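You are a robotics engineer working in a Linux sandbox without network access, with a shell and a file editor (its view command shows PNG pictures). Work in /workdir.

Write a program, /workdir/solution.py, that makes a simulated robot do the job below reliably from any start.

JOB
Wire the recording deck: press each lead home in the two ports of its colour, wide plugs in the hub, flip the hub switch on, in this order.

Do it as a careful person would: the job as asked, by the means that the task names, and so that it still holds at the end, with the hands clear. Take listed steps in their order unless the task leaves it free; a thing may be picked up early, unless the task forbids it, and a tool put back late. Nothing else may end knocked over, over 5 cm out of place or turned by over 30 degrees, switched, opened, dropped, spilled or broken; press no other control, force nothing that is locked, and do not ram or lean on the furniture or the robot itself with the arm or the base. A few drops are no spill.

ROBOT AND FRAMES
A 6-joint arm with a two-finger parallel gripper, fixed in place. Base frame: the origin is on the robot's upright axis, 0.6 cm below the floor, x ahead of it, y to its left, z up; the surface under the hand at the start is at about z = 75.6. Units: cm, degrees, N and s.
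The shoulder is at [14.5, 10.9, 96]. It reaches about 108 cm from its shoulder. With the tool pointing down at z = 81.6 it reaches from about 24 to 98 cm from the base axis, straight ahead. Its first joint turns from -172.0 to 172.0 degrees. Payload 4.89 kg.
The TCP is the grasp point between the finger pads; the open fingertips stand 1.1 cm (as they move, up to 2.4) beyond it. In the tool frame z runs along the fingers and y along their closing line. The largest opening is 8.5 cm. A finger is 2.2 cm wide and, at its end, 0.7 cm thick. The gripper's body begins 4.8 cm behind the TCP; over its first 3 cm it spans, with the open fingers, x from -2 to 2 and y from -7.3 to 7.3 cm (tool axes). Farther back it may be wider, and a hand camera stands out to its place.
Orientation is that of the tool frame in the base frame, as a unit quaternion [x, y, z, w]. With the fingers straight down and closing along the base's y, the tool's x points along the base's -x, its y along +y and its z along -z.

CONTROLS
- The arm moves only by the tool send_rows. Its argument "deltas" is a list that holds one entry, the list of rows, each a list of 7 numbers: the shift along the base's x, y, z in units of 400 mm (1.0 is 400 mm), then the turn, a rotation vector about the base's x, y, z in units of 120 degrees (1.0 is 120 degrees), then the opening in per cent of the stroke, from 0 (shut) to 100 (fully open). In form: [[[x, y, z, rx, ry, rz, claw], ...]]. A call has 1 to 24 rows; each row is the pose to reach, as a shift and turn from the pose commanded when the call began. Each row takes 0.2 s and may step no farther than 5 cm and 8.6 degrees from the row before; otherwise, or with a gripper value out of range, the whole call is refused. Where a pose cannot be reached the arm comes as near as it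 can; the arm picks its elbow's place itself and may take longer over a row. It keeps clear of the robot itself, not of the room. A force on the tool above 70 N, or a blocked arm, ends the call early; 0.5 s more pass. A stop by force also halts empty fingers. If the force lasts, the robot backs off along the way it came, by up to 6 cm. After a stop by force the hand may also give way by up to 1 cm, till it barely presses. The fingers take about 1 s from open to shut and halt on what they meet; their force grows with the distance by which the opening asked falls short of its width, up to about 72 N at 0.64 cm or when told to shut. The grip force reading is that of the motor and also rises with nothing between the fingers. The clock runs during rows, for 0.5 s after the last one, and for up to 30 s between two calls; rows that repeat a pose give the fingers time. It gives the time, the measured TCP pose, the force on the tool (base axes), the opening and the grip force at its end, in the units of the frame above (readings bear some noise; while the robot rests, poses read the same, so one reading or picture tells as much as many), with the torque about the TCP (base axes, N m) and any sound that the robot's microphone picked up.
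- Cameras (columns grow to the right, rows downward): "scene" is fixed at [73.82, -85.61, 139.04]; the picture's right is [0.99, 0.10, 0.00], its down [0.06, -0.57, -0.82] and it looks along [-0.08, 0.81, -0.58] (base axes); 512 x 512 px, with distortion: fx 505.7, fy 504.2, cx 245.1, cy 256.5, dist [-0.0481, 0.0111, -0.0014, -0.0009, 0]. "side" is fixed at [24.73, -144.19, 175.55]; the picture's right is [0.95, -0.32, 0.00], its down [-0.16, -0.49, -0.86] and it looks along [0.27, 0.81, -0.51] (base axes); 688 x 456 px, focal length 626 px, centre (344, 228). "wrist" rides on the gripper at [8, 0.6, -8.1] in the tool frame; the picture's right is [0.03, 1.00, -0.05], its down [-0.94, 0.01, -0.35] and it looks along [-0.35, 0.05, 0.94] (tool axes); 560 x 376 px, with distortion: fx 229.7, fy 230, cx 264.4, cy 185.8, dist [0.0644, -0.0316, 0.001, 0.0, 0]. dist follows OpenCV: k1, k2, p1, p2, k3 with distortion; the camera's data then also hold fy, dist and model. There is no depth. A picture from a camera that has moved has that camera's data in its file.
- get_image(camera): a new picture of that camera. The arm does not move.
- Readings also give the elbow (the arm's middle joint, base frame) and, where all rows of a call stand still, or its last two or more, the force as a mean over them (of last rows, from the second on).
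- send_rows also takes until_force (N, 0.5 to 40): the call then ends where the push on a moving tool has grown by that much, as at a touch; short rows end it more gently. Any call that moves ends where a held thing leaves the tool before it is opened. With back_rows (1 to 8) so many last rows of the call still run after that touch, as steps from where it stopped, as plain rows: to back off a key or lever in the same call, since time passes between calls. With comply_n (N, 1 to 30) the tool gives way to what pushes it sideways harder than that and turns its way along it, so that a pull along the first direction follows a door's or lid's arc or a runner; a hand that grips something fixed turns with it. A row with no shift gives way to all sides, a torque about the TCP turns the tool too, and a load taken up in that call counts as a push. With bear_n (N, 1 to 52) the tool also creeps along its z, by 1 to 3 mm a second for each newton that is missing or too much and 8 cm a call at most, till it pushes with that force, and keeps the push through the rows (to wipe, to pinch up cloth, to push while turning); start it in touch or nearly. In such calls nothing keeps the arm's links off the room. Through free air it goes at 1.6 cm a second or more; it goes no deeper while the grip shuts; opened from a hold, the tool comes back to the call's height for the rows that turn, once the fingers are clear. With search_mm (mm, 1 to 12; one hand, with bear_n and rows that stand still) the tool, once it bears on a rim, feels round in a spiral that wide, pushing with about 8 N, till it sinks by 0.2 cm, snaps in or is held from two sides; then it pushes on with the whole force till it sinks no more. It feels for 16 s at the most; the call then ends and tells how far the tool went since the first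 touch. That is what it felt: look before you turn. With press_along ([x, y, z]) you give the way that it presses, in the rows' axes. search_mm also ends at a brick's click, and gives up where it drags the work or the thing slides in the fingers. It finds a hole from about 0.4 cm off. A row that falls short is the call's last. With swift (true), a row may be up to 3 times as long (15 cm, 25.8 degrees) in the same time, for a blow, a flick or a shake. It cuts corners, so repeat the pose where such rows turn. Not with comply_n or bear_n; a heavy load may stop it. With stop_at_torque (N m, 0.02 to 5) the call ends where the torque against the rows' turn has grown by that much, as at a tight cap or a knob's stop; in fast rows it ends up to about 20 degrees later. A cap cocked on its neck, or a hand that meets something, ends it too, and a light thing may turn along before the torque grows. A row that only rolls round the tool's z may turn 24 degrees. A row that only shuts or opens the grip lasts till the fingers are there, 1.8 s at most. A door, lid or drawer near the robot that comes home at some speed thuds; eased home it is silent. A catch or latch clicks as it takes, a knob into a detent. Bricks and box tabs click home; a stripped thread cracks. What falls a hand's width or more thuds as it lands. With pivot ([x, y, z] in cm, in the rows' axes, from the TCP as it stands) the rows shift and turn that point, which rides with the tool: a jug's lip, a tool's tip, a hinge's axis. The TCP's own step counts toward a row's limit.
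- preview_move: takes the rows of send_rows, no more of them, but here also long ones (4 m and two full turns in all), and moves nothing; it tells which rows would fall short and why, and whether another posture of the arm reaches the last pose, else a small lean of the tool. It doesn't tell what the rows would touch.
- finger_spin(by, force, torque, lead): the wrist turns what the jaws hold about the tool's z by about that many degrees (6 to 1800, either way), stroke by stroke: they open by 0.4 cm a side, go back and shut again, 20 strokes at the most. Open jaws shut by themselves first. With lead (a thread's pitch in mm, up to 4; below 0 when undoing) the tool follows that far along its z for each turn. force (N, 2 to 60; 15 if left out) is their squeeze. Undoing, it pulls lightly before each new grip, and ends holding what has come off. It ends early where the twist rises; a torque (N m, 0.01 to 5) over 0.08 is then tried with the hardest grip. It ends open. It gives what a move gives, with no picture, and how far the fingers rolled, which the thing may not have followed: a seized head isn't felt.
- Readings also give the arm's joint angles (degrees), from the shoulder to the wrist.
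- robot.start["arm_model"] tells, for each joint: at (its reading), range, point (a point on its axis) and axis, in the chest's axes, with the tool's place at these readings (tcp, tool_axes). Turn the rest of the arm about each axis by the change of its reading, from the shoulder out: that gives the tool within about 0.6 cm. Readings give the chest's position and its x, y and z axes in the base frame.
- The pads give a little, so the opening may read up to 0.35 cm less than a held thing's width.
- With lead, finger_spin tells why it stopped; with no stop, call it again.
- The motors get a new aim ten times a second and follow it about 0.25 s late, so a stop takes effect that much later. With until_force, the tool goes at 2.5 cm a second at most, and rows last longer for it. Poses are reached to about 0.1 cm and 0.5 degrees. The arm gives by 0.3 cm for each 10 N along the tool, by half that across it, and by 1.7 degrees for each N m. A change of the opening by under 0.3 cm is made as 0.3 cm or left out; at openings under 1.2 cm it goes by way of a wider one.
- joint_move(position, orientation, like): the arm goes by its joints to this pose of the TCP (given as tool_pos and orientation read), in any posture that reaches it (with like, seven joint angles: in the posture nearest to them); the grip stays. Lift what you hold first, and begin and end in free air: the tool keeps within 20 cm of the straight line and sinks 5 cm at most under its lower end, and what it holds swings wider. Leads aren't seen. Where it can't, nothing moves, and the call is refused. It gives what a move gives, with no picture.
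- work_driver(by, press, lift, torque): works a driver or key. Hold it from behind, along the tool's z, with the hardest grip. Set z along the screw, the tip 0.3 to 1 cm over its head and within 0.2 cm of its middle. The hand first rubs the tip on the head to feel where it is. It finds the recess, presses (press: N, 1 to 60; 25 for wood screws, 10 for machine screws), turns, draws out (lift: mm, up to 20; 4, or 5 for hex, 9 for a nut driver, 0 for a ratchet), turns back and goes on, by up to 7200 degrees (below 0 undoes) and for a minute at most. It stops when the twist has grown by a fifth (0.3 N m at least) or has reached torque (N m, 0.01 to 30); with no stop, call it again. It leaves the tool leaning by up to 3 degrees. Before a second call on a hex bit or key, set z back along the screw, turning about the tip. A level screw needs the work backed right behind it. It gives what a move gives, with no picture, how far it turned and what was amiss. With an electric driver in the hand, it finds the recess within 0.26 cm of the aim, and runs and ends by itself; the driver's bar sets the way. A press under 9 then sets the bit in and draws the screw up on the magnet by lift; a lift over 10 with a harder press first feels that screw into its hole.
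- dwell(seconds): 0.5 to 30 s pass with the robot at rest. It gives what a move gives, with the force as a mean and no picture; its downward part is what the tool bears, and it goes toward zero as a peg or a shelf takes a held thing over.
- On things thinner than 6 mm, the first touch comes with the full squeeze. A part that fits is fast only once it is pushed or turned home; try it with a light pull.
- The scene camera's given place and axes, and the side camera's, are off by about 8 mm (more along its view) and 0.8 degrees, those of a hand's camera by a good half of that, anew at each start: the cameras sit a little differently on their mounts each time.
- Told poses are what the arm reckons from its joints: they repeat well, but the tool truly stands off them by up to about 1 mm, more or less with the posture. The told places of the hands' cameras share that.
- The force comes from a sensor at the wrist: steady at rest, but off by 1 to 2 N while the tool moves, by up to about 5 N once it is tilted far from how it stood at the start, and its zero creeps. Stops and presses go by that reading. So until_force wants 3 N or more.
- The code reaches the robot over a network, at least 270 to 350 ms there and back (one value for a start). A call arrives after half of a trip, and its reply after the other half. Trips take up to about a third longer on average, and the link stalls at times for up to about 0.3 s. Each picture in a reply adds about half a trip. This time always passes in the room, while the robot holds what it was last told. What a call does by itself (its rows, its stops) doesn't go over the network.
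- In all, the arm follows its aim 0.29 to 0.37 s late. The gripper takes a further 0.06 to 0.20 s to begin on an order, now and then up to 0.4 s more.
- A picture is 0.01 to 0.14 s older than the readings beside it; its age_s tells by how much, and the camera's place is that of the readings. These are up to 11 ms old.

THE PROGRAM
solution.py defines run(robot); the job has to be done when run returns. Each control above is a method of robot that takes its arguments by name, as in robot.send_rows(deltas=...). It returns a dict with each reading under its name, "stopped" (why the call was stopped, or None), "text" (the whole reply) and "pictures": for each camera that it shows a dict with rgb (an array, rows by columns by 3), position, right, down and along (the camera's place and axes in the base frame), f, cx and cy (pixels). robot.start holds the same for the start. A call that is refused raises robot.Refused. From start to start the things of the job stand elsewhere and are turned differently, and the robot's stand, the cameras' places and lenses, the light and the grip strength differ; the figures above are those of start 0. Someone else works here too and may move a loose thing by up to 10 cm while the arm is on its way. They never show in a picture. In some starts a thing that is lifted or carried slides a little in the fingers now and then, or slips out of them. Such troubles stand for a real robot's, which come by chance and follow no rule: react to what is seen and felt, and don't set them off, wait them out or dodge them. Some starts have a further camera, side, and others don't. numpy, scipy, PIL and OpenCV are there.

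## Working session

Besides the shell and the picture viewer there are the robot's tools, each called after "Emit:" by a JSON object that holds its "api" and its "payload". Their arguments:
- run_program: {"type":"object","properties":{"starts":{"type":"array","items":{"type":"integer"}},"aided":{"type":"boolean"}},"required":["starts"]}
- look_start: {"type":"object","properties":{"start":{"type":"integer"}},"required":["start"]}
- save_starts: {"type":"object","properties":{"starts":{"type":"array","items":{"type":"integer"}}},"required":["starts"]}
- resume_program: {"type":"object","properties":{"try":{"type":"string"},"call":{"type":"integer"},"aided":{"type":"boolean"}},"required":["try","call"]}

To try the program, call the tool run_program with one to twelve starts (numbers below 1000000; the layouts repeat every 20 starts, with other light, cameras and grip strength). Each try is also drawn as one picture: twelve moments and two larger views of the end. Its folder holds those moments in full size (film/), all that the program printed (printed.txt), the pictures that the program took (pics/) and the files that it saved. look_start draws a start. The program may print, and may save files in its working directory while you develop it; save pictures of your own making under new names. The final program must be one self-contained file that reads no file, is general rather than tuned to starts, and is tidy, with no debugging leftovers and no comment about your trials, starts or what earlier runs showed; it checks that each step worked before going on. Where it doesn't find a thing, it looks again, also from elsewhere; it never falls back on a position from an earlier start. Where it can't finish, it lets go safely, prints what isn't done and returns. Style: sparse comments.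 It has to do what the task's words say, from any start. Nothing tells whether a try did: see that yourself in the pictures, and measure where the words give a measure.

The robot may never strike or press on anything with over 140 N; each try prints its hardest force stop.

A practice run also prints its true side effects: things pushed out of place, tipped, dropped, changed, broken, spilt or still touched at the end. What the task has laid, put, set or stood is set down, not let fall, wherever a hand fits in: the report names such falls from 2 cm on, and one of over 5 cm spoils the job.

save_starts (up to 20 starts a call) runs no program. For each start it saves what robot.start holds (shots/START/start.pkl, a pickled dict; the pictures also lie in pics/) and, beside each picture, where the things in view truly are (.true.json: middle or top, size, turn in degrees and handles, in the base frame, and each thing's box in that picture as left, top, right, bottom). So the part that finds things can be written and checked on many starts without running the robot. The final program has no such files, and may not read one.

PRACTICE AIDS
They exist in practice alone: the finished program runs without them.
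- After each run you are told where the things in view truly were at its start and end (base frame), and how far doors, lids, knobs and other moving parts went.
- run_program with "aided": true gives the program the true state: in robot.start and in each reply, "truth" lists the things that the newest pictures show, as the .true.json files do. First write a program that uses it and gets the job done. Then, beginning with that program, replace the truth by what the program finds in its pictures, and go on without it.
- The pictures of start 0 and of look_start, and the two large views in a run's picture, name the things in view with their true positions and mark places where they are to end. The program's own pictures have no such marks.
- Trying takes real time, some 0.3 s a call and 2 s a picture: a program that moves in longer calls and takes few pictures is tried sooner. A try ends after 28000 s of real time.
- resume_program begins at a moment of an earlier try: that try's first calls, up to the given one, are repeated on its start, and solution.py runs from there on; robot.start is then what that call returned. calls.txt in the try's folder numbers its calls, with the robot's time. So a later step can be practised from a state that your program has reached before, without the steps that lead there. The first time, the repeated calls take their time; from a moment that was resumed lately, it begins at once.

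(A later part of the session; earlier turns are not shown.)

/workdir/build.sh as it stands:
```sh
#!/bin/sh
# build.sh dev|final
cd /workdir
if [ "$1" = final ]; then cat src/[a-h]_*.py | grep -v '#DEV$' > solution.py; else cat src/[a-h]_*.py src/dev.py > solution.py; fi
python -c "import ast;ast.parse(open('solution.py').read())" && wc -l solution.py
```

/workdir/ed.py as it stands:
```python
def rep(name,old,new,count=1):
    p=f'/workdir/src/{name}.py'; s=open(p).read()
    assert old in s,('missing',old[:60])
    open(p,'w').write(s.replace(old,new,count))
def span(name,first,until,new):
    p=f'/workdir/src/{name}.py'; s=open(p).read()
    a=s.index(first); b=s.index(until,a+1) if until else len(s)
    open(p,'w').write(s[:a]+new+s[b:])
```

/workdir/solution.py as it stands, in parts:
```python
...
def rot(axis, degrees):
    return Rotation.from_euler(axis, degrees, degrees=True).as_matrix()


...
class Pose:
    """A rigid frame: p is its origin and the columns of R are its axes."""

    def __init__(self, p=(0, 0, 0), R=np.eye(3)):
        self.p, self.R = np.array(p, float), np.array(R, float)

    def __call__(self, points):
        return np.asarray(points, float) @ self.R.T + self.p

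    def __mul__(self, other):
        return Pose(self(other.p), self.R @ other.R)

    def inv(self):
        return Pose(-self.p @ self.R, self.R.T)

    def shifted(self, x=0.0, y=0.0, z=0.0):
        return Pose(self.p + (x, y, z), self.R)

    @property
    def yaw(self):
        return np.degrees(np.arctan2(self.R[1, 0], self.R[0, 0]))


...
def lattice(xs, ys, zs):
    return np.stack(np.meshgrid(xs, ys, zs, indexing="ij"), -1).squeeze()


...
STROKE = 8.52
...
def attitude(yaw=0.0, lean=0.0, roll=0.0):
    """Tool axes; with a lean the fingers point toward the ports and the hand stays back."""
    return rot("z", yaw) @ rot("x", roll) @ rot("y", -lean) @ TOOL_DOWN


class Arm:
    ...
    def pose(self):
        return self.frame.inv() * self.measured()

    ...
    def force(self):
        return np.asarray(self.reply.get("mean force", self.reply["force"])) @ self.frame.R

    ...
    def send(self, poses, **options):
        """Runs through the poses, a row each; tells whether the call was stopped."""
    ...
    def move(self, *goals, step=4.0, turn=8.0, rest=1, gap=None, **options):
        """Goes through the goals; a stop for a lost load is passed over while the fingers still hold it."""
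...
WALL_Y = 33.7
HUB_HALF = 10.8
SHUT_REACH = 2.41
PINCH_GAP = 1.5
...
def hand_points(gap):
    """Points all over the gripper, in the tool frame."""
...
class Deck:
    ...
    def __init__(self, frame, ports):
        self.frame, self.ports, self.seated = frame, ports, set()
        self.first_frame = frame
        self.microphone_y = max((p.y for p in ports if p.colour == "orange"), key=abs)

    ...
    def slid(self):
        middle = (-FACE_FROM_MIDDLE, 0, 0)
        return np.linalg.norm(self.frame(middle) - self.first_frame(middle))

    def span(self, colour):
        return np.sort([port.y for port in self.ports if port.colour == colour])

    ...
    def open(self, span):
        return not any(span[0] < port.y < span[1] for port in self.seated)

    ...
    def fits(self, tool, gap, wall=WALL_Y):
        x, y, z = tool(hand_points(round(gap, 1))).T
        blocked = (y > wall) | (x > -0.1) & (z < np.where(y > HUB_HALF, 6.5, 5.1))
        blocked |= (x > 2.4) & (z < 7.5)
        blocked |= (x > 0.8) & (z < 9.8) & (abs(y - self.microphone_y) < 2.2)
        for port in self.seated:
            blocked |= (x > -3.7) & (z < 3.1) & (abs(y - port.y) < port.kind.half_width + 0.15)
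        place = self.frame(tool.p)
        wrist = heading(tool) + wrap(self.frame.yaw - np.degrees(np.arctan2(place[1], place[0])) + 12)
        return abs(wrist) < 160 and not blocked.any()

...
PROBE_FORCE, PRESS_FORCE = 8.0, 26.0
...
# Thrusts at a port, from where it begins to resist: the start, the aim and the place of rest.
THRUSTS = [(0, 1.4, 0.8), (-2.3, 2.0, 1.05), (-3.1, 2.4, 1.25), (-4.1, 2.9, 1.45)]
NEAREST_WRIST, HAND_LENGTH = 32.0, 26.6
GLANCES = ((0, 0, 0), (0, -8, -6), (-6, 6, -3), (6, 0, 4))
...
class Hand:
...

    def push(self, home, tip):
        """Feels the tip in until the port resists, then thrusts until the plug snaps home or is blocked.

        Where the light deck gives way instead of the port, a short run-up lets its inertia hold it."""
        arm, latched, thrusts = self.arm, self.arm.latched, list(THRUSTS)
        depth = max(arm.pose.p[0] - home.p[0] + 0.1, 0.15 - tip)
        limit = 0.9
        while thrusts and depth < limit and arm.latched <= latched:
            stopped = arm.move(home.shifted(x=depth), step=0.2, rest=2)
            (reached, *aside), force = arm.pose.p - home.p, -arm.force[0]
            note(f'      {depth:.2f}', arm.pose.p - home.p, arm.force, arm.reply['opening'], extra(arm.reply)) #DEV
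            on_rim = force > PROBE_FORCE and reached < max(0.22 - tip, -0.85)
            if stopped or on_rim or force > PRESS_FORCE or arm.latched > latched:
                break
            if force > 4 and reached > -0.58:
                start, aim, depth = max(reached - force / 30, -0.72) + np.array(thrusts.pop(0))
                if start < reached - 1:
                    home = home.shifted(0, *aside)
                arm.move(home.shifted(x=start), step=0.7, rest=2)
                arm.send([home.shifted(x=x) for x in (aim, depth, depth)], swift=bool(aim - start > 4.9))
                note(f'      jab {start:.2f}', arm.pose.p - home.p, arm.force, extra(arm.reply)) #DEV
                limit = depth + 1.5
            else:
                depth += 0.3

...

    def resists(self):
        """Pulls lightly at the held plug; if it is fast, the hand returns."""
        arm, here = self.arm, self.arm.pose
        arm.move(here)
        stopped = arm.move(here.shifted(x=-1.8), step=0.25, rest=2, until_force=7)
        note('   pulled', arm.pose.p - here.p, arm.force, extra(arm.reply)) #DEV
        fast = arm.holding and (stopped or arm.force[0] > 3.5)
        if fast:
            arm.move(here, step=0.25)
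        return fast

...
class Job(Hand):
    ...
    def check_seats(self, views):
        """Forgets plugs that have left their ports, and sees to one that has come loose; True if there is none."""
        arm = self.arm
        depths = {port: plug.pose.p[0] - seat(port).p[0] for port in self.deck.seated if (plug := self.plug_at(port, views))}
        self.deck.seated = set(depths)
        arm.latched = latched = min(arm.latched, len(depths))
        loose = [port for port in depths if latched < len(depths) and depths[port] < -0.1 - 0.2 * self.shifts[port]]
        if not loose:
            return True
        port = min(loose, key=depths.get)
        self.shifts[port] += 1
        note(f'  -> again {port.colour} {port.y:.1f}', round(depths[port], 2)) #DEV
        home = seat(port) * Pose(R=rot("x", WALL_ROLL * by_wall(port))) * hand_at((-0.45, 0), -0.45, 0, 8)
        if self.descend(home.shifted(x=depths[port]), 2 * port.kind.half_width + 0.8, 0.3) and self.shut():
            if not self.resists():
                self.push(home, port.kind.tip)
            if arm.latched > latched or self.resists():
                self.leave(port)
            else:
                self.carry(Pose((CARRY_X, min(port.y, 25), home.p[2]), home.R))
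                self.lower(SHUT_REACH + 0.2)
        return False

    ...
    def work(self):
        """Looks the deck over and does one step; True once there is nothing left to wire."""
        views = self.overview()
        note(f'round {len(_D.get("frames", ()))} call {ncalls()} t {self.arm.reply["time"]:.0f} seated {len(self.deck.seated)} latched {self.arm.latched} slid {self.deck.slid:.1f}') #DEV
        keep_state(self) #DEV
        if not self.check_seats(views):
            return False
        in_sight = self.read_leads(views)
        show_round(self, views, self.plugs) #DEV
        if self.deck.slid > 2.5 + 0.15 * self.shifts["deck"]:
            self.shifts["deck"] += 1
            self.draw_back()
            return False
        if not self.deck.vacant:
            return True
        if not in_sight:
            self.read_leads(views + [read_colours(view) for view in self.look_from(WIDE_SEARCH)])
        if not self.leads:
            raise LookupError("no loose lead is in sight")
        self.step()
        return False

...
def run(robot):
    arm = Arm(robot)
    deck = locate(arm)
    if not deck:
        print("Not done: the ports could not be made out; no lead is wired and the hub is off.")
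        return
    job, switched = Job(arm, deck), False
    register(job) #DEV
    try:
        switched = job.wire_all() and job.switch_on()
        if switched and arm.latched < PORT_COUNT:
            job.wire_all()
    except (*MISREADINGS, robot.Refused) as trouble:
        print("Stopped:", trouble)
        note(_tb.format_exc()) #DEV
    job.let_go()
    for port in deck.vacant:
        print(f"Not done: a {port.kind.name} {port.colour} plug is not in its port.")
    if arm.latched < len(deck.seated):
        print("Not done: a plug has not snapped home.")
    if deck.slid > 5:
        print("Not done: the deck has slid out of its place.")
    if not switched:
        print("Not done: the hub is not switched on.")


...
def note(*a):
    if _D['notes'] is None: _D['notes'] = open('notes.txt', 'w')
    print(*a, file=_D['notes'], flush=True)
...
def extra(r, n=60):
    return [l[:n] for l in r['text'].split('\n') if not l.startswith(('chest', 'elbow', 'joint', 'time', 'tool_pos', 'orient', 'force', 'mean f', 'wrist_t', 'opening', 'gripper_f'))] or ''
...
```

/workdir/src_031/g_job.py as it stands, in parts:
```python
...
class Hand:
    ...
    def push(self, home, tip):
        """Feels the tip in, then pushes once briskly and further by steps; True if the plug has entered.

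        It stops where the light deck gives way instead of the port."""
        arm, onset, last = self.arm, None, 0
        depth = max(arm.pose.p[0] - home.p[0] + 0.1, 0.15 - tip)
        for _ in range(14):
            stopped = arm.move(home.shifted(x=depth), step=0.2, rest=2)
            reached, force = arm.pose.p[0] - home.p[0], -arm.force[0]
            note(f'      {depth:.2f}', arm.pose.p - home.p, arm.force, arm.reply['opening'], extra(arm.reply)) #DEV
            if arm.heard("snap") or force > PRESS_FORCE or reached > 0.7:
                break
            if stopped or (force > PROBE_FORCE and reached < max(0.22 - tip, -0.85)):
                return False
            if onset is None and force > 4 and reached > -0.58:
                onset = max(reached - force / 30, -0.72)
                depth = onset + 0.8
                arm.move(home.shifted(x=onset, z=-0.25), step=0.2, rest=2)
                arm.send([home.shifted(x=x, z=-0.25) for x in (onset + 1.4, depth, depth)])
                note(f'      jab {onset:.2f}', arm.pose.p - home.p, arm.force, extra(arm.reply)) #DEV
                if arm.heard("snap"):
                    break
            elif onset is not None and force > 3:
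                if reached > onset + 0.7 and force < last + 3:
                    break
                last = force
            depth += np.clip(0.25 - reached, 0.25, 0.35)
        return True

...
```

View /workdir/tmp/a.png

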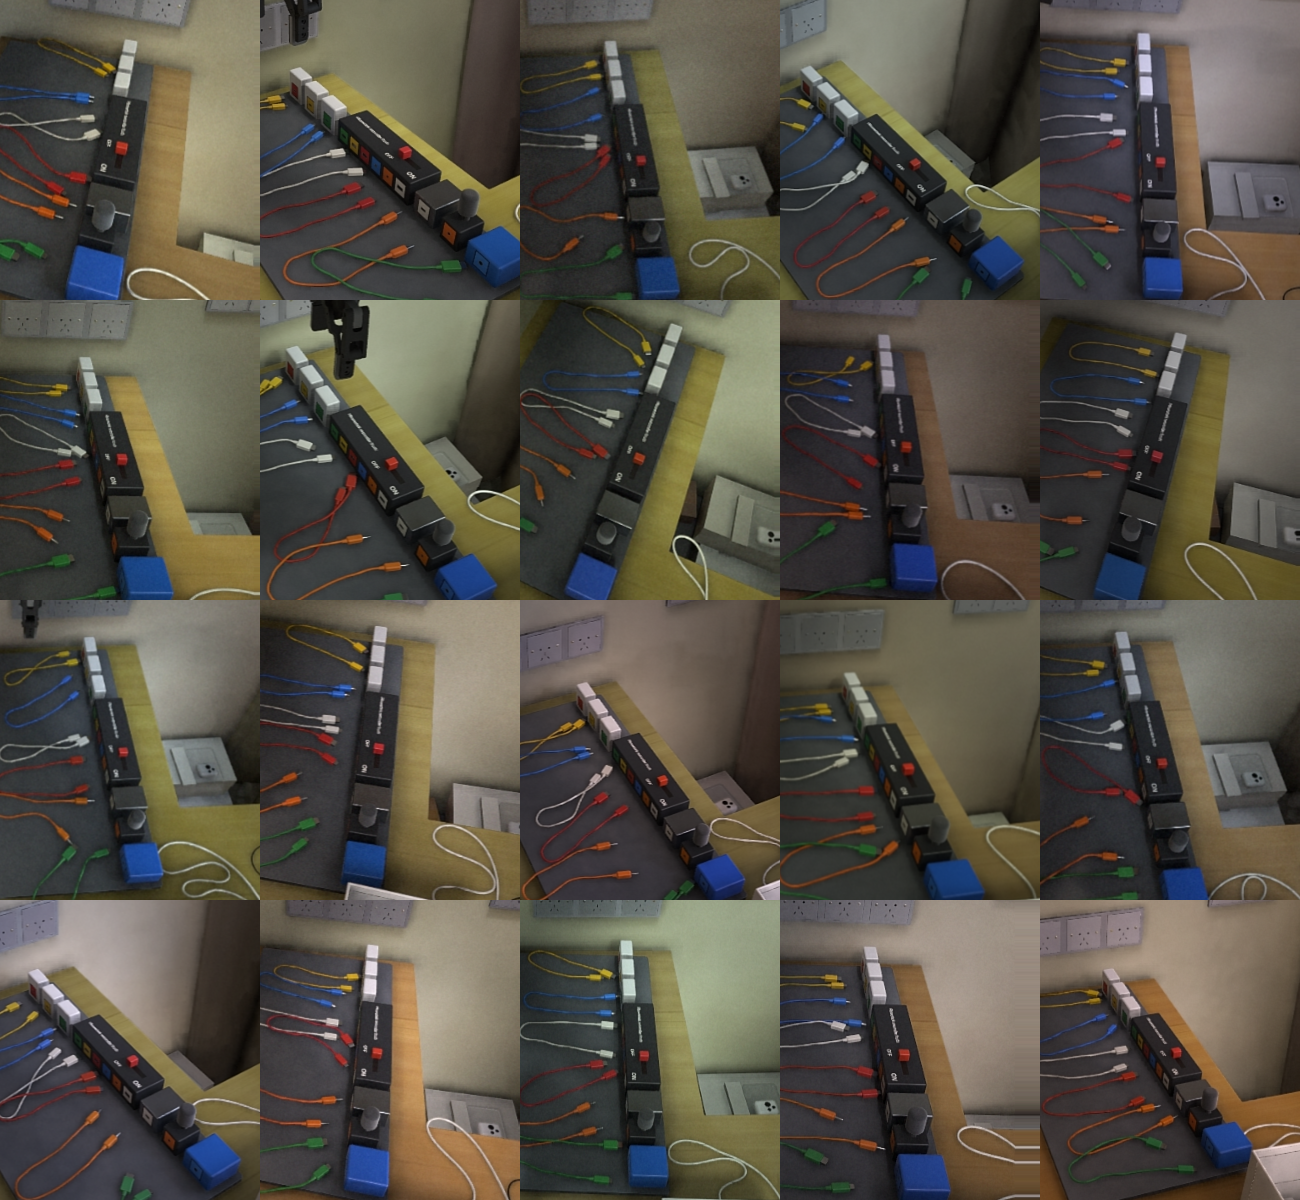

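View /workdir/tmp/b.png

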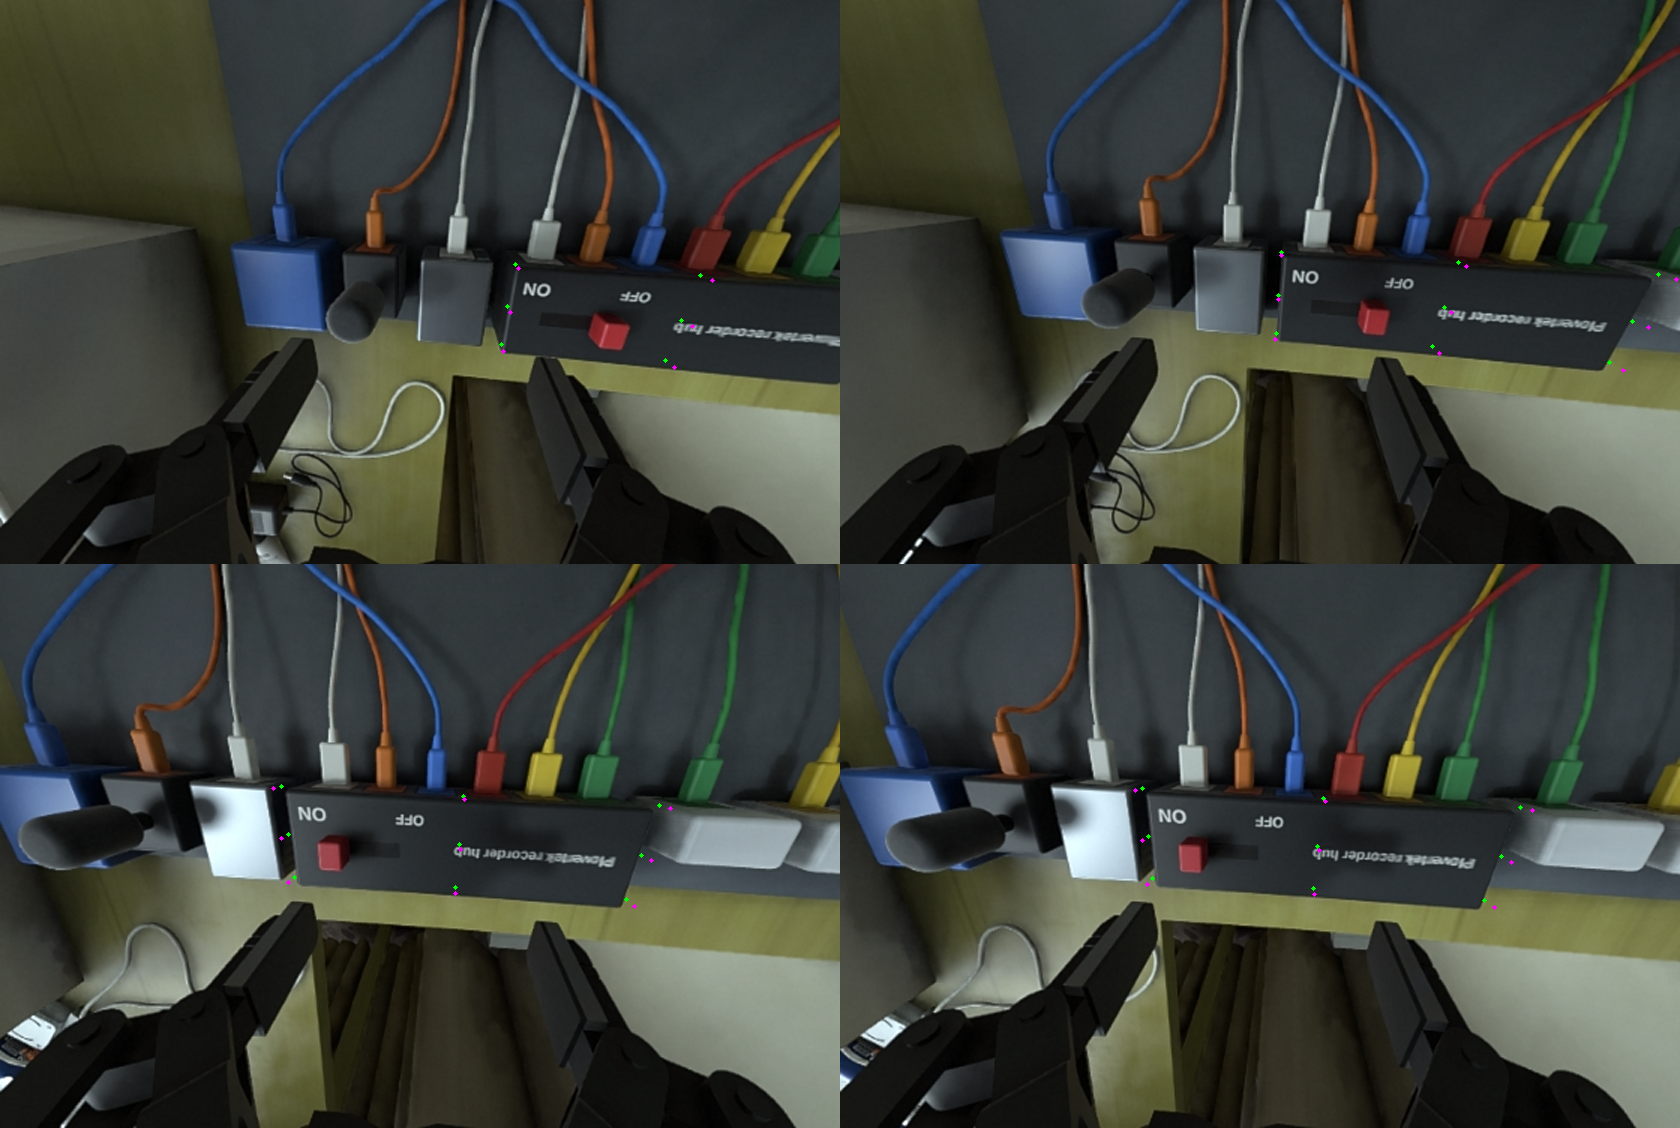

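```bash
cd /workdir && cp -r src src_038 && python - <<'E'
from ed import *
rep('g_job','THRUSTS = [(0, 1.4, 0.8), (-2.3, 2.0, 1.05), (-3.1, 2.4, 1.25), (-4.1, 2.9, 1.45)]\n',
 'THRUSTS = [(-0.1, 1.6, 1.05), (-2.3, 1.4, 1.2), (-1.2, 1.6, 1.25), (-2.3, 2.0, 1.2), (-0.2, 2.3, 1.5)]\nSLID_TIDY, SLID_MOST = 2.2, 4.5\n')
span('g_job','    def push(self, home, tip):','    def resists(self):','''    def push(self, port, home):
        """Feels the tip in until the port resists, then thrusts until the plug snaps home or is blocked.

        Where the light deck gives way instead of the port, a short run-up lets its inertia hold it."""
        arm, latched, thrusts, tip = self.arm, self.arm.latched, list(THRUSTS), port.kind.tip
        depth, limit = max(arm.pose.p[0] - home.p[0] + 0.1, 0.15 - tip), 0.9
        while thrusts and depth < limit and arm.latched <= latched:
            stopped = arm.move(home.shifted(x=depth), step=0.2, rest=2)
            (reached, aside, _), force = arm.pose.p - home.p, -arm.force[0]
            note(f'      {depth:.2f}', arm.pose.p - home.p, arm.force, arm.reply['opening'], extra(arm.reply)) #DEV
            on_rim = force > PROBE_FORCE and reached < max(0.22 - tip, -0.85)
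            if stopped or on_rim or force > PRESS_FORCE or arm.latched > latched:
                break
            if force > 4 and reached > -0.58:
                start, aim, depth = max(reached - force / 30, -0.72) + np.array(thrusts.pop(0))
                home = home.shifted(y=aside)
                arm.move(home.shifted(x=start), step=0.7, rest=2)
                arm.send([home.shifted(x=x) for x in (aim, depth, depth)])
                note(f'      jab {start:.2f}', arm.pose.p - home.p, arm.force, extra(arm.reply)) #DEV
                limit = min(depth + 1.5, SLID_MOST - self.deck.slid(port.y))
            else:
                depth += 0.3

    def draw_back(self):
        """Draws the deck back to its first place, with the open hand astride the hub."""
        arm, deck = self.arm, self.deck
        y = np.clip(20 * (deck.slid(27) / max(deck.slid(0), 0.1) - 1), -8.5, 8.5)
        astride = Pose((HUB_DEPTH / 2, y, 4.9), rot("y", -4) @ attitude(-90))
        note('  -> draw back', round(y, 1), np.array([deck.slid(k) for k in (-27, 0, 27)])) #DEV
        arm.move(astride.shifted(z=8), gap=STROKE, rest=0)
        if not arm.move(astride.shifted(z=3), astride, step=0.5, until_force=6):
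            arm.move(astride.shifted(x=-deck.slid(y) - (STROKE - HUB_DEPTH) / 2 - 0.3), step=0.4, until_force=30)
            note('   drawn', arm.pose.p - astride.p, arm.force, extra(arm.reply)) #DEV
            arm.move(arm.pose.shifted(x=0.6), rest=0)
        arm.move(arm.pose.shifted(z=8), step=2, rest=0)

''')
rep('g_job','''            if not self.resists():
                self.push(home, port.kind.tip)''','''            if depths[port] < -0.35 or not self.resists():
                self.push(port, home)''')
rep('g_job','''                    self.push(home, port.kind.tip)
                if arm.latched > latched:
                    self.draw_back(port, home)
''','''                    self.push(port, home)
''')
rep('g_job','''        if self.deck.slid > 2.5 + 0.15 * self.shifts["deck"]:
            self.shifts["deck"] += 1
            self.draw_back()
            return False
''','')
rep('g_job','''        if not self.check_seats(views):
''','''        if self.deck.most_slid > SLID_TIDY + 0.1 * self.shifts["deck"]:
            self.shifts["deck"] += 1
            self.draw_back()
            return False
        if not self.check_seats(views):
''')
rep('g_job',"slid {self.deck.slid:.1f}')","slid {self.deck.slid(-27):.1f} {self.deck.slid(27):.1f}')")
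rep('g_job','if deck.slid > 5:','if deck.slid(0) > 5:')
span('f_grasp','    @property\n    def slid(self):','    def span(self','''    def slid(self, y):
        """How far the row of ports has been pushed from its first place, at this y."""
        return (self.first_frame.inv() * self.frame)((0, y, 0))[0]

    @property
    def most_slid(self):
        return max(self.slid(port.y) for port in self.ports)

''')
rep('f_grasp','HUB_HALF = 10.8\n','HUB_HALF, HUB_DEPTH = 10.8, 7.0\n')
E
./build.sh dev; python -m pyflakes solution.py 2>&1 | head; grep -n "\.slid\|\.push(\|draw_back\|plugs_hold" solution.py | cut -c1-150; sed -n 1,212p src/d_ports.py | grep -n "def deck_shift" -A45
```

```text
1910 solution.py
python3.13: No module named pyflakes
859:        return max(self.slid(port.y) for port in self.ports)
1244:        self.plugs_hold = True
1408:                limit = min(depth + 1.5, SLID_MOST - self.deck.slid(port.y))
1412:    def draw_back(self):
1415:        y = np.clip(20 * (deck.slid(27) / max(deck.slid(0), 0.1) - 1), -8.5, 8.5)
1417:        note('  -> draw back', round(y, 1), np.array([deck.slid(k) for k in (-27, 0, 27)])) #DEV
1420:            arm.move(astride.shifted(x=-deck.slid(y) - (STROKE - HUB_DEPTH) / 2 - 0.3), step=0.4, until_force=30)
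1493:                self.push(port, home)
1601:                    self.push(port, home)
1694:        note(f'round {len(_D.get("frames", ()))} call {ncalls()} t {self.arm.reply["time"]:.0f} seated {len(self.deck.seated)} latched {self.arm.
1698:            self.draw_back()
1812:    if deck.slid(0) > 5:
189:def deck_shift(views, places):
190-    """How far the deck has slid from its frame, and how many sightings of its labels agree."""
191-    xs, ys = np.arange(-4.5, 4.6, 0.3), np.arange(-35, 35, 0.1)
192-    faces = [lattice(x, ys, PORT_Z + np.arange(-18, 19) / 10) for x in xs]
193-    likeness = np.float32([sum(np.nan_to_num(label_response(view, face))[:, 16:21].max(1) for view in views)
194-                           for face in faces])
195-    trials = lattice(np.arange(-4, 4.1, 0.2), np.arange(-5, 5.1, 0.2), np.arange(-0.12, 0.121, 0.006)).reshape(-1, 3)
196-    spots = np.stack([(trials[:, 1:2] + places[:, 1] - ys[0]) / 0.1,
197-                      (trials[:, :1] - trials[:, 2:] * places[:, 1] - xs[0]) / 0.3], -1)
198-    guess = trials[sample(likeness, spots).sum(1).argmax()]
199-
200-    def moved(x):
201-        return Pose((*x[:2], 0), rotvec((0, 0, x[2])))
202-
203-    sights = [(view, place, np.array(sight)) for view in views for place in places
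204-              for sight in label_sights(view, moved(guess)(place))]
205-
206-    def residuals(x):
207-        misses = [(view.project(moved(x)(place)) - sight[:2]) @ sight[2:] for view, place, sight in sights]
208-        return np.r_[np.array(misses) / 0.2, (x - guess) / (0.3, 0.3, 0.015)]
209-
210-    x = least_squares(residuals, guess, loss="cauchy", x_scale="jac").x
211-    note('  shift', guess * (1, 1, 27), x * (1, 1, 27), len(sights), (abs(residuals(x)[:-3]) < 2.5).sum()) #DEV
212-    return moved(x), np.sum(abs(residuals(x)[:-3]) < 2.5)
```

```bash
cd /workdir && python - <<'E'
from ed import *
rep('g_job','        self.plugs_hold = True\n','')
rep('g_job','SLID_TIDY, SLID_MOST = 2.2, 4.5\n','SLID_TIDY, SLID_MOST = 2.2, 4.5\n# Pushed off its middle, the deck turns by about this many degrees for each cm that it gives way.\nDECK_TURN = 1.0\n')
rep('g_job','''        depth, limit = max(arm.pose.p[0] - home.p[0] + 0.1, 0.15 - tip), 0.9
''','''        depth, limit, given = max(arm.pose.p[0] - home.p[0] + 0.1, 0.15 - tip), 0.9, 0
        mouth = Pose((0, port.y, 0))
''')
rep('g_job','''                start, aim, depth = max(reached - force / 30, -0.72) + np.array(thrusts.pop(0))
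                home = home.shifted(y=aside)
''','''                onset = max(reached - force / 30, -0.72)
                gave = max(onset + 0.6 - given, 0)
                turn = rot("z", -DECK_TURN * gave * np.clip(port.y / 8, -1, 1))
                home, given = mouth * Pose((0, aside, 0), turn) * mouth.inv() * home, given + gave
                start, aim, depth = onset + np.array(thrusts.pop(0))
''')
rep('g_job','y = np.clip(20 * (deck','y = np.clip(10 * (deck')
rep('g_job','''            arm.move(arm.pose.shifted(x=0.6), rest=0)
        arm.move(arm.pose.shifted(z=8), step=2, rest=0)
''','''            arm.move(arm.pose.shifted(x=0.7), rest=0)
        arm.move(arm.pose.shifted(z=8), step=2, rest=0)
        deck.frame = arm.frame = arm.frame * Pose((arm.pose.p[0] - astride.p[0], 0, 0))
''')
rep('d_ports','np.arange(-4.5, 4.6, 0.3), np.arange(-35','np.arange(-4.5, 6.1, 0.3), np.arange(-35')
rep('d_ports','lattice(np.arange(-4, 4.1, 0.2), np.arange(-5, 5.1, 0.2), np.arange(-0.12','lattice(np.arange(-4, 5.3, 0.2), np.arange(-5, 5.1, 0.2), np.arange(-0.12')
rep('f_grasp','''        x, y, z = tool(hand_points(round(gap, 1))).T
        blocked = (y > wall) | (x > -0.1) & (z < np.where(y > HUB_HALF, 6.5, 5.1))
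''','''        points = tool(hand_points(round(gap, 1)))
        x, y, z = points.T
        blocked = self.to_first_frame(self.frame(points))[:, 1] > wall
        blocked |= (x > -0.1) & (z < np.where(y > HUB_HALF, 6.5, 5.1))
''')
rep('f_grasp','self.first_frame = frame','self.to_first_frame = frame.inv()')
rep('f_grasp','(self.first_frame.inv() * self.frame)((0, y, 0))[0]','self.to_first_frame(self.frame((0, y, 0)))[0]')
E
./build.sh dev; grep -n "first_frame" solution.py; cat > lint.py <<'E'
import ast,builtins,sys,re
s=open('solution.py').read(); t=ast.parse(s)
defs=set(dir(builtins)); used=[]; attrs=set(); attr_used=[]
for n in ast.walk(t):
    if isinstance(n,(ast.FunctionDef,ast.ClassDef)): defs.add(n.name); attrs.add(n.name)
    elif isinstance(n,ast.arg): defs.add(n.arg)
    elif isinstance(n,ast.alias): defs.add((n.asname or n.name).split('.')[0])
    elif isinstance(n,ast.ExceptHandler) and n.name: defs.add(n.name)
    elif isinstance(n,ast.Name): (used.append(n.id) if isinstance(n.ctx,ast.Load) else defs.add(n.id))
    elif isinstance(n,ast.Attribute):
        if isinstance(n.ctx,ast.Store): attrs.add(n.attr)
        elif ast.unparse(n.value).split('.')[-1] in('self','arm','deck','job'): attr_used.append(n.attr)
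print('undefined',set(used)-defs, set(attr_used)-attrs)
print('unused',[d for d in (defs|attrs)-set(dir(builtins)) if len(re.findall(r'\b'+d+r'\b',s))<2])
print('long',[i+1 for i,l in enumerate(s.split('\n')) if len(l)>125])
E
./build.sh final; python lint.py; python mkres.py - 5 038_start4:323
```

```text
1918 solution.py
846:        self.to_first_frame = frame.inv()
855:        return self.to_first_frame(self.frame((0, y, 0)))[0]
879:        blocked = self.to_first_frame(self.frame(points))[:, 1] > wall
1781 solution.py
undefined set() set()
unused ['__call__', '__mul__']
long []
1918 solution.py
```

```bash
cd /workdir && python mkres.py - 4 038_start4:323 && echo "SLID_TIDY = 1.2" >> solution.py && tail -3 solution.py | cut -c1-100
```

```text
1918 solution.py
    job.levels, job.shifts = map(Counter, s['levels'])
    register(job); experiment(job)
SLID_TIDY = 1.2
```

Emit:
{"api": "resume_program", "payload": {"try": "038_start4", "call": 322, "aided": true}}

```text
start 4: the program ran to its end; ended at 1002 s after 150 calls; force stops 0; side effects: none; picture: runs/044_start4/film.png
truly, at the start (base frame, cm): red lead middle [60.5, 23.1, 77.1]; wide red plug middle [67.6, 33.0, 77.4], turned -44.0 degrees; narrow red plug middle [72.4, 20.9, 77.4], turned -92.0 degrees; yellow lead middle [51.7, 52.3, 77.1]; wide yellow plug middle [63.0, 55.3, 77.4], turned -79.0 degrees; narrow yellow plug middle [61.7, 52.1, 77.4], turned -73.0 degrees; green lead middle [60.6, 9.2, 77.4]; wide green plug middle [71.6, 6.8, 77.4], turned -119.0 degrees; narrow green plug middle [68.8, 1.6, 77.4], turned -124.0 degrees; white lead middle [55.8, 33.6, 77.1]; wide white plug middle [64.1, 39.0, 77.4], turned -77.0 degrees; narrow white plug middle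 [67.6, 35.9, 77.4], turned -72.0 degrees; orange lead middle [60.2, 11.5, 77.2]; round orange plug middle [69.5, 14.7, 77.5], turned -85.0 degrees; round orange plug middle [72.2, 13.5, 77.5], turned -75.0 degrees; blue lead middle [53.1, 45.6, 77.2]
truly, at the end (base frame, cm): red lead middle [52.2, 52.3, 77.2]; wide red plug middle [63.8, 51.1, 77.4], turned 102.0 degrees; narrow red plug middle [61.4, 59.2, 77.4], turned 107.0 degrees; yellow lead middle [52.3, 41.9, 77.3]; wide yellow plug middle [64.3, 41.8, 77.4], turned 102.0 degrees; narrow yellow plug middle [60.6, 49.4, 77.4], turned 109.0 degrees; green lead middle [58.6, 39.9, 78.3]; wide green plug middle [69.8, 39.4, 79.3], turned 106.0 degrees; narrow green plug middle [68.3, 45.3, 79.3], turned 104.0 degrees; white lead middle [64.8, 17.6, 78.0]; wide white plug middle [74.5, 23.1, 79.3], turned -75.0 degrees; narrow white plug middle [75.9, 17.3, 79.3], turned -73.0 degrees; orange lead middle [59.4, 18.7, 77.4]; round orange plug middle [69.3, 20.3, 77.5], turned 108.0 degrees; round orange plug middle [70.7, 22.8, 77.5], turned 103.0 degrees; blue lead middle [61.2, 2.4, 77.2]
```

```bash
cd /workdir; cut -c1-150 runs/044_start4/notes.txt | grep -v "seat "
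```

```text
frame [73.34 31.55 76.97] 14.3 [ 8.43  0.49 -8.75] b-27.21 o-20.50 w-14.49 w-8.49 o-5.10 b-1.70 r1.70 y5.10 g8.50 g14.49 y20.98 r27.47
  shift [0. 0. 0.] [0. 0. 0.] 34 25
round 0 call 14 t 688 seated 3 latched 3 slid 0.0 0.0
  plan 6.3 B[-30,-20]2 O[20,29]2 R[-31,-21]2 W[-17,-5]1 Y[22,28]2
   wide [-5.8  -6.34  0.45] 16 score 0.55 grasp 0.0 cost 0.0
  -> wide white to -8.5
   close [-0.03  0.03 -0.  ] 0 0.82
   grasp cost 0.00 firm True body True gap 2.74 [-0.45  0.    0.22] skew -0 lean 8 z 0.45 true [-0.04 -0.02 -0.01] -0 tilt 90
   landed [ 0.09  0.01 -0.01] 
   shut 1.67 28.6 
   carried [ 0.99  0.76 -0.05] 1.67 
   held [-0.07  0.01 -0.  ] pitch 0.0 score 0.25 kept 0.25 true [ 0.01 -0.03 -0.08] 0 tilt 90
      -0.85 [-0.89  0.02 -0.01] [-0.35  0.28  0.65] 1.67 
      -0.55 [-0.67  0.06 -0.01] [-4.14 -0.24  0.74] 1.67 
      -0.25 [-0.48  0.01  0.03] [-9.24 -0.66  0.85] 1.67 
      jab -0.82 [ 0.53  0.06 -0.02] [ 6.17  1.52 -2.5 ] 
      0.33 [ 0.53  0.06 -0.02] [ 6.31  1.34 -2.54] 1.67 
      0.63 [0.54 0.07 0.  ] [-2.97  0.77  0.27] 1.67 
      0.93 [0.67 0.04 0.04] [-7.95  1.82  1.75] 1.67 
      jab -1.89 [ 1.57  0.06 -0.01] [-3.27  0.52  0.1 ] ['heard: snap']
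  shift [1.4  0.2  0.81] [1.31 0.14 0.85] 27 22
round 1 call 53 t 759 seated 4 latched 4 slid 2.2 0.5
  -> draw back -6.5 [2.16 1.31 0.46]
   drawn [-2.37 -0.07 -0.04] [11.17 -0.62 -1.  ] 
  shift [ 0.8   0.   -0.49] [ 0.69 -0.03 -0.4 ] 30 28
round 2 call 72 t 795 seated 4 latched 4 slid 0.7 -0.2
  plan 6.3 B[-30,-20]2 O[20,29]2 R[-32,-21]2 Y[22,28]2
   round [-9.46 20.56  0.55] -24 score 0.93 grasp 0.0 cost 2.8
   round [-5.79 27.    0.55] -8 score 0.77 grasp 4.1 cost 6.1
  -> move orange [-25.   -7.5]
   pinch 0.6 [-25.1  29.1] [-24.59  29.9    0.  ] -41 49
   landed [ 0.02 -0.03 -0.03] ['stopped in row 4: the force on the tool changed by as much a']
   shut 0.25 28.6 
   up 0.25 [ 0.94  1.92 -1.4 ] flip False 
   laid [ 0.04  0.02 -0.02] 0.25 122.3 
  shift [0. 0. 0.] [-0.  0. -0.] 30 28
round 3 call 104 t 871 seated 4 latched 4 slid 0.7 -0.2
  plan 3.7 B[-30,-20]2 O[-11,-7]2 R[-32,-21]2 Y[22,28]2
   narrow [-5.86 22.79  0.45] -7 score 0.90 grasp 0.1 cost 0.2
   wide [-5.2  25.38  0.45] -7 score 0.90 grasp 0.2 cost 1.4
  -> move yellow [-25.   15.5]
   pinch 0.3 [-24.   26.9] [-23.98  26.38   0.  ] 0 90
   landed [ 0.05  0.01 -0.11] ['stopped in row 4: the force on the tool changed by as much a']
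   shut 0.29 28.0 
   up 0.29 [ 0.45  0.5  -0.4 ] flip True 
   laid [-0.03 -0.04  0.01] 0.25 133.9 
  shift [0. 0. 0.] [-0.  0. -0.] 36 30
round 4 call 134 t 948 seated 4 latched 4 slid 0.7 -0.2
  plan 3.5 B[-30,-20]2 O[-11,-7]2 R[-32,-21]2>27 Y[11,21]2
  -> move red [-22.5  25.5]
   pinch 0.3 [-23.8 -24.1] [-23.81 -24.61   0.  ] -1 89
   landed [ 0.03  0.03 -0.03] ['stopped in row 3: the force on the tool changed by as much a']
   shut 0.29 29.0 
   up 0.29 [ 0.57  0.57 -0.6 ] flip False 
   laid [-0.03  0.01  0.05] 0.29 97.1 
```

```bash
cd /workdir && python - <<'E'
from ed import *
rep('g_job','-deck.slid(y) - (STROKE - HUB_DEPTH) / 2 - 0.3)','-deck.slid(y) - (STROKE - HUB_DEPTH) / 2 - 0.6)')
rep('g_job','arm.move(arm.pose.shifted(x=0.7), rest=0)','arm.move(arm.pose.shifted(x=0.9), rest=0)')
E
./build.sh final && python lint.py && ./build.sh dev && tail -2 solution.py
```

```text
1781 solution.py
undefined set() set()
unused ['__mul__', '__call__']
long []
1918 solution.py
    finally:
        if _D['save']: _pk.dump(robot.log, open('log.pkl', 'wb'))
```

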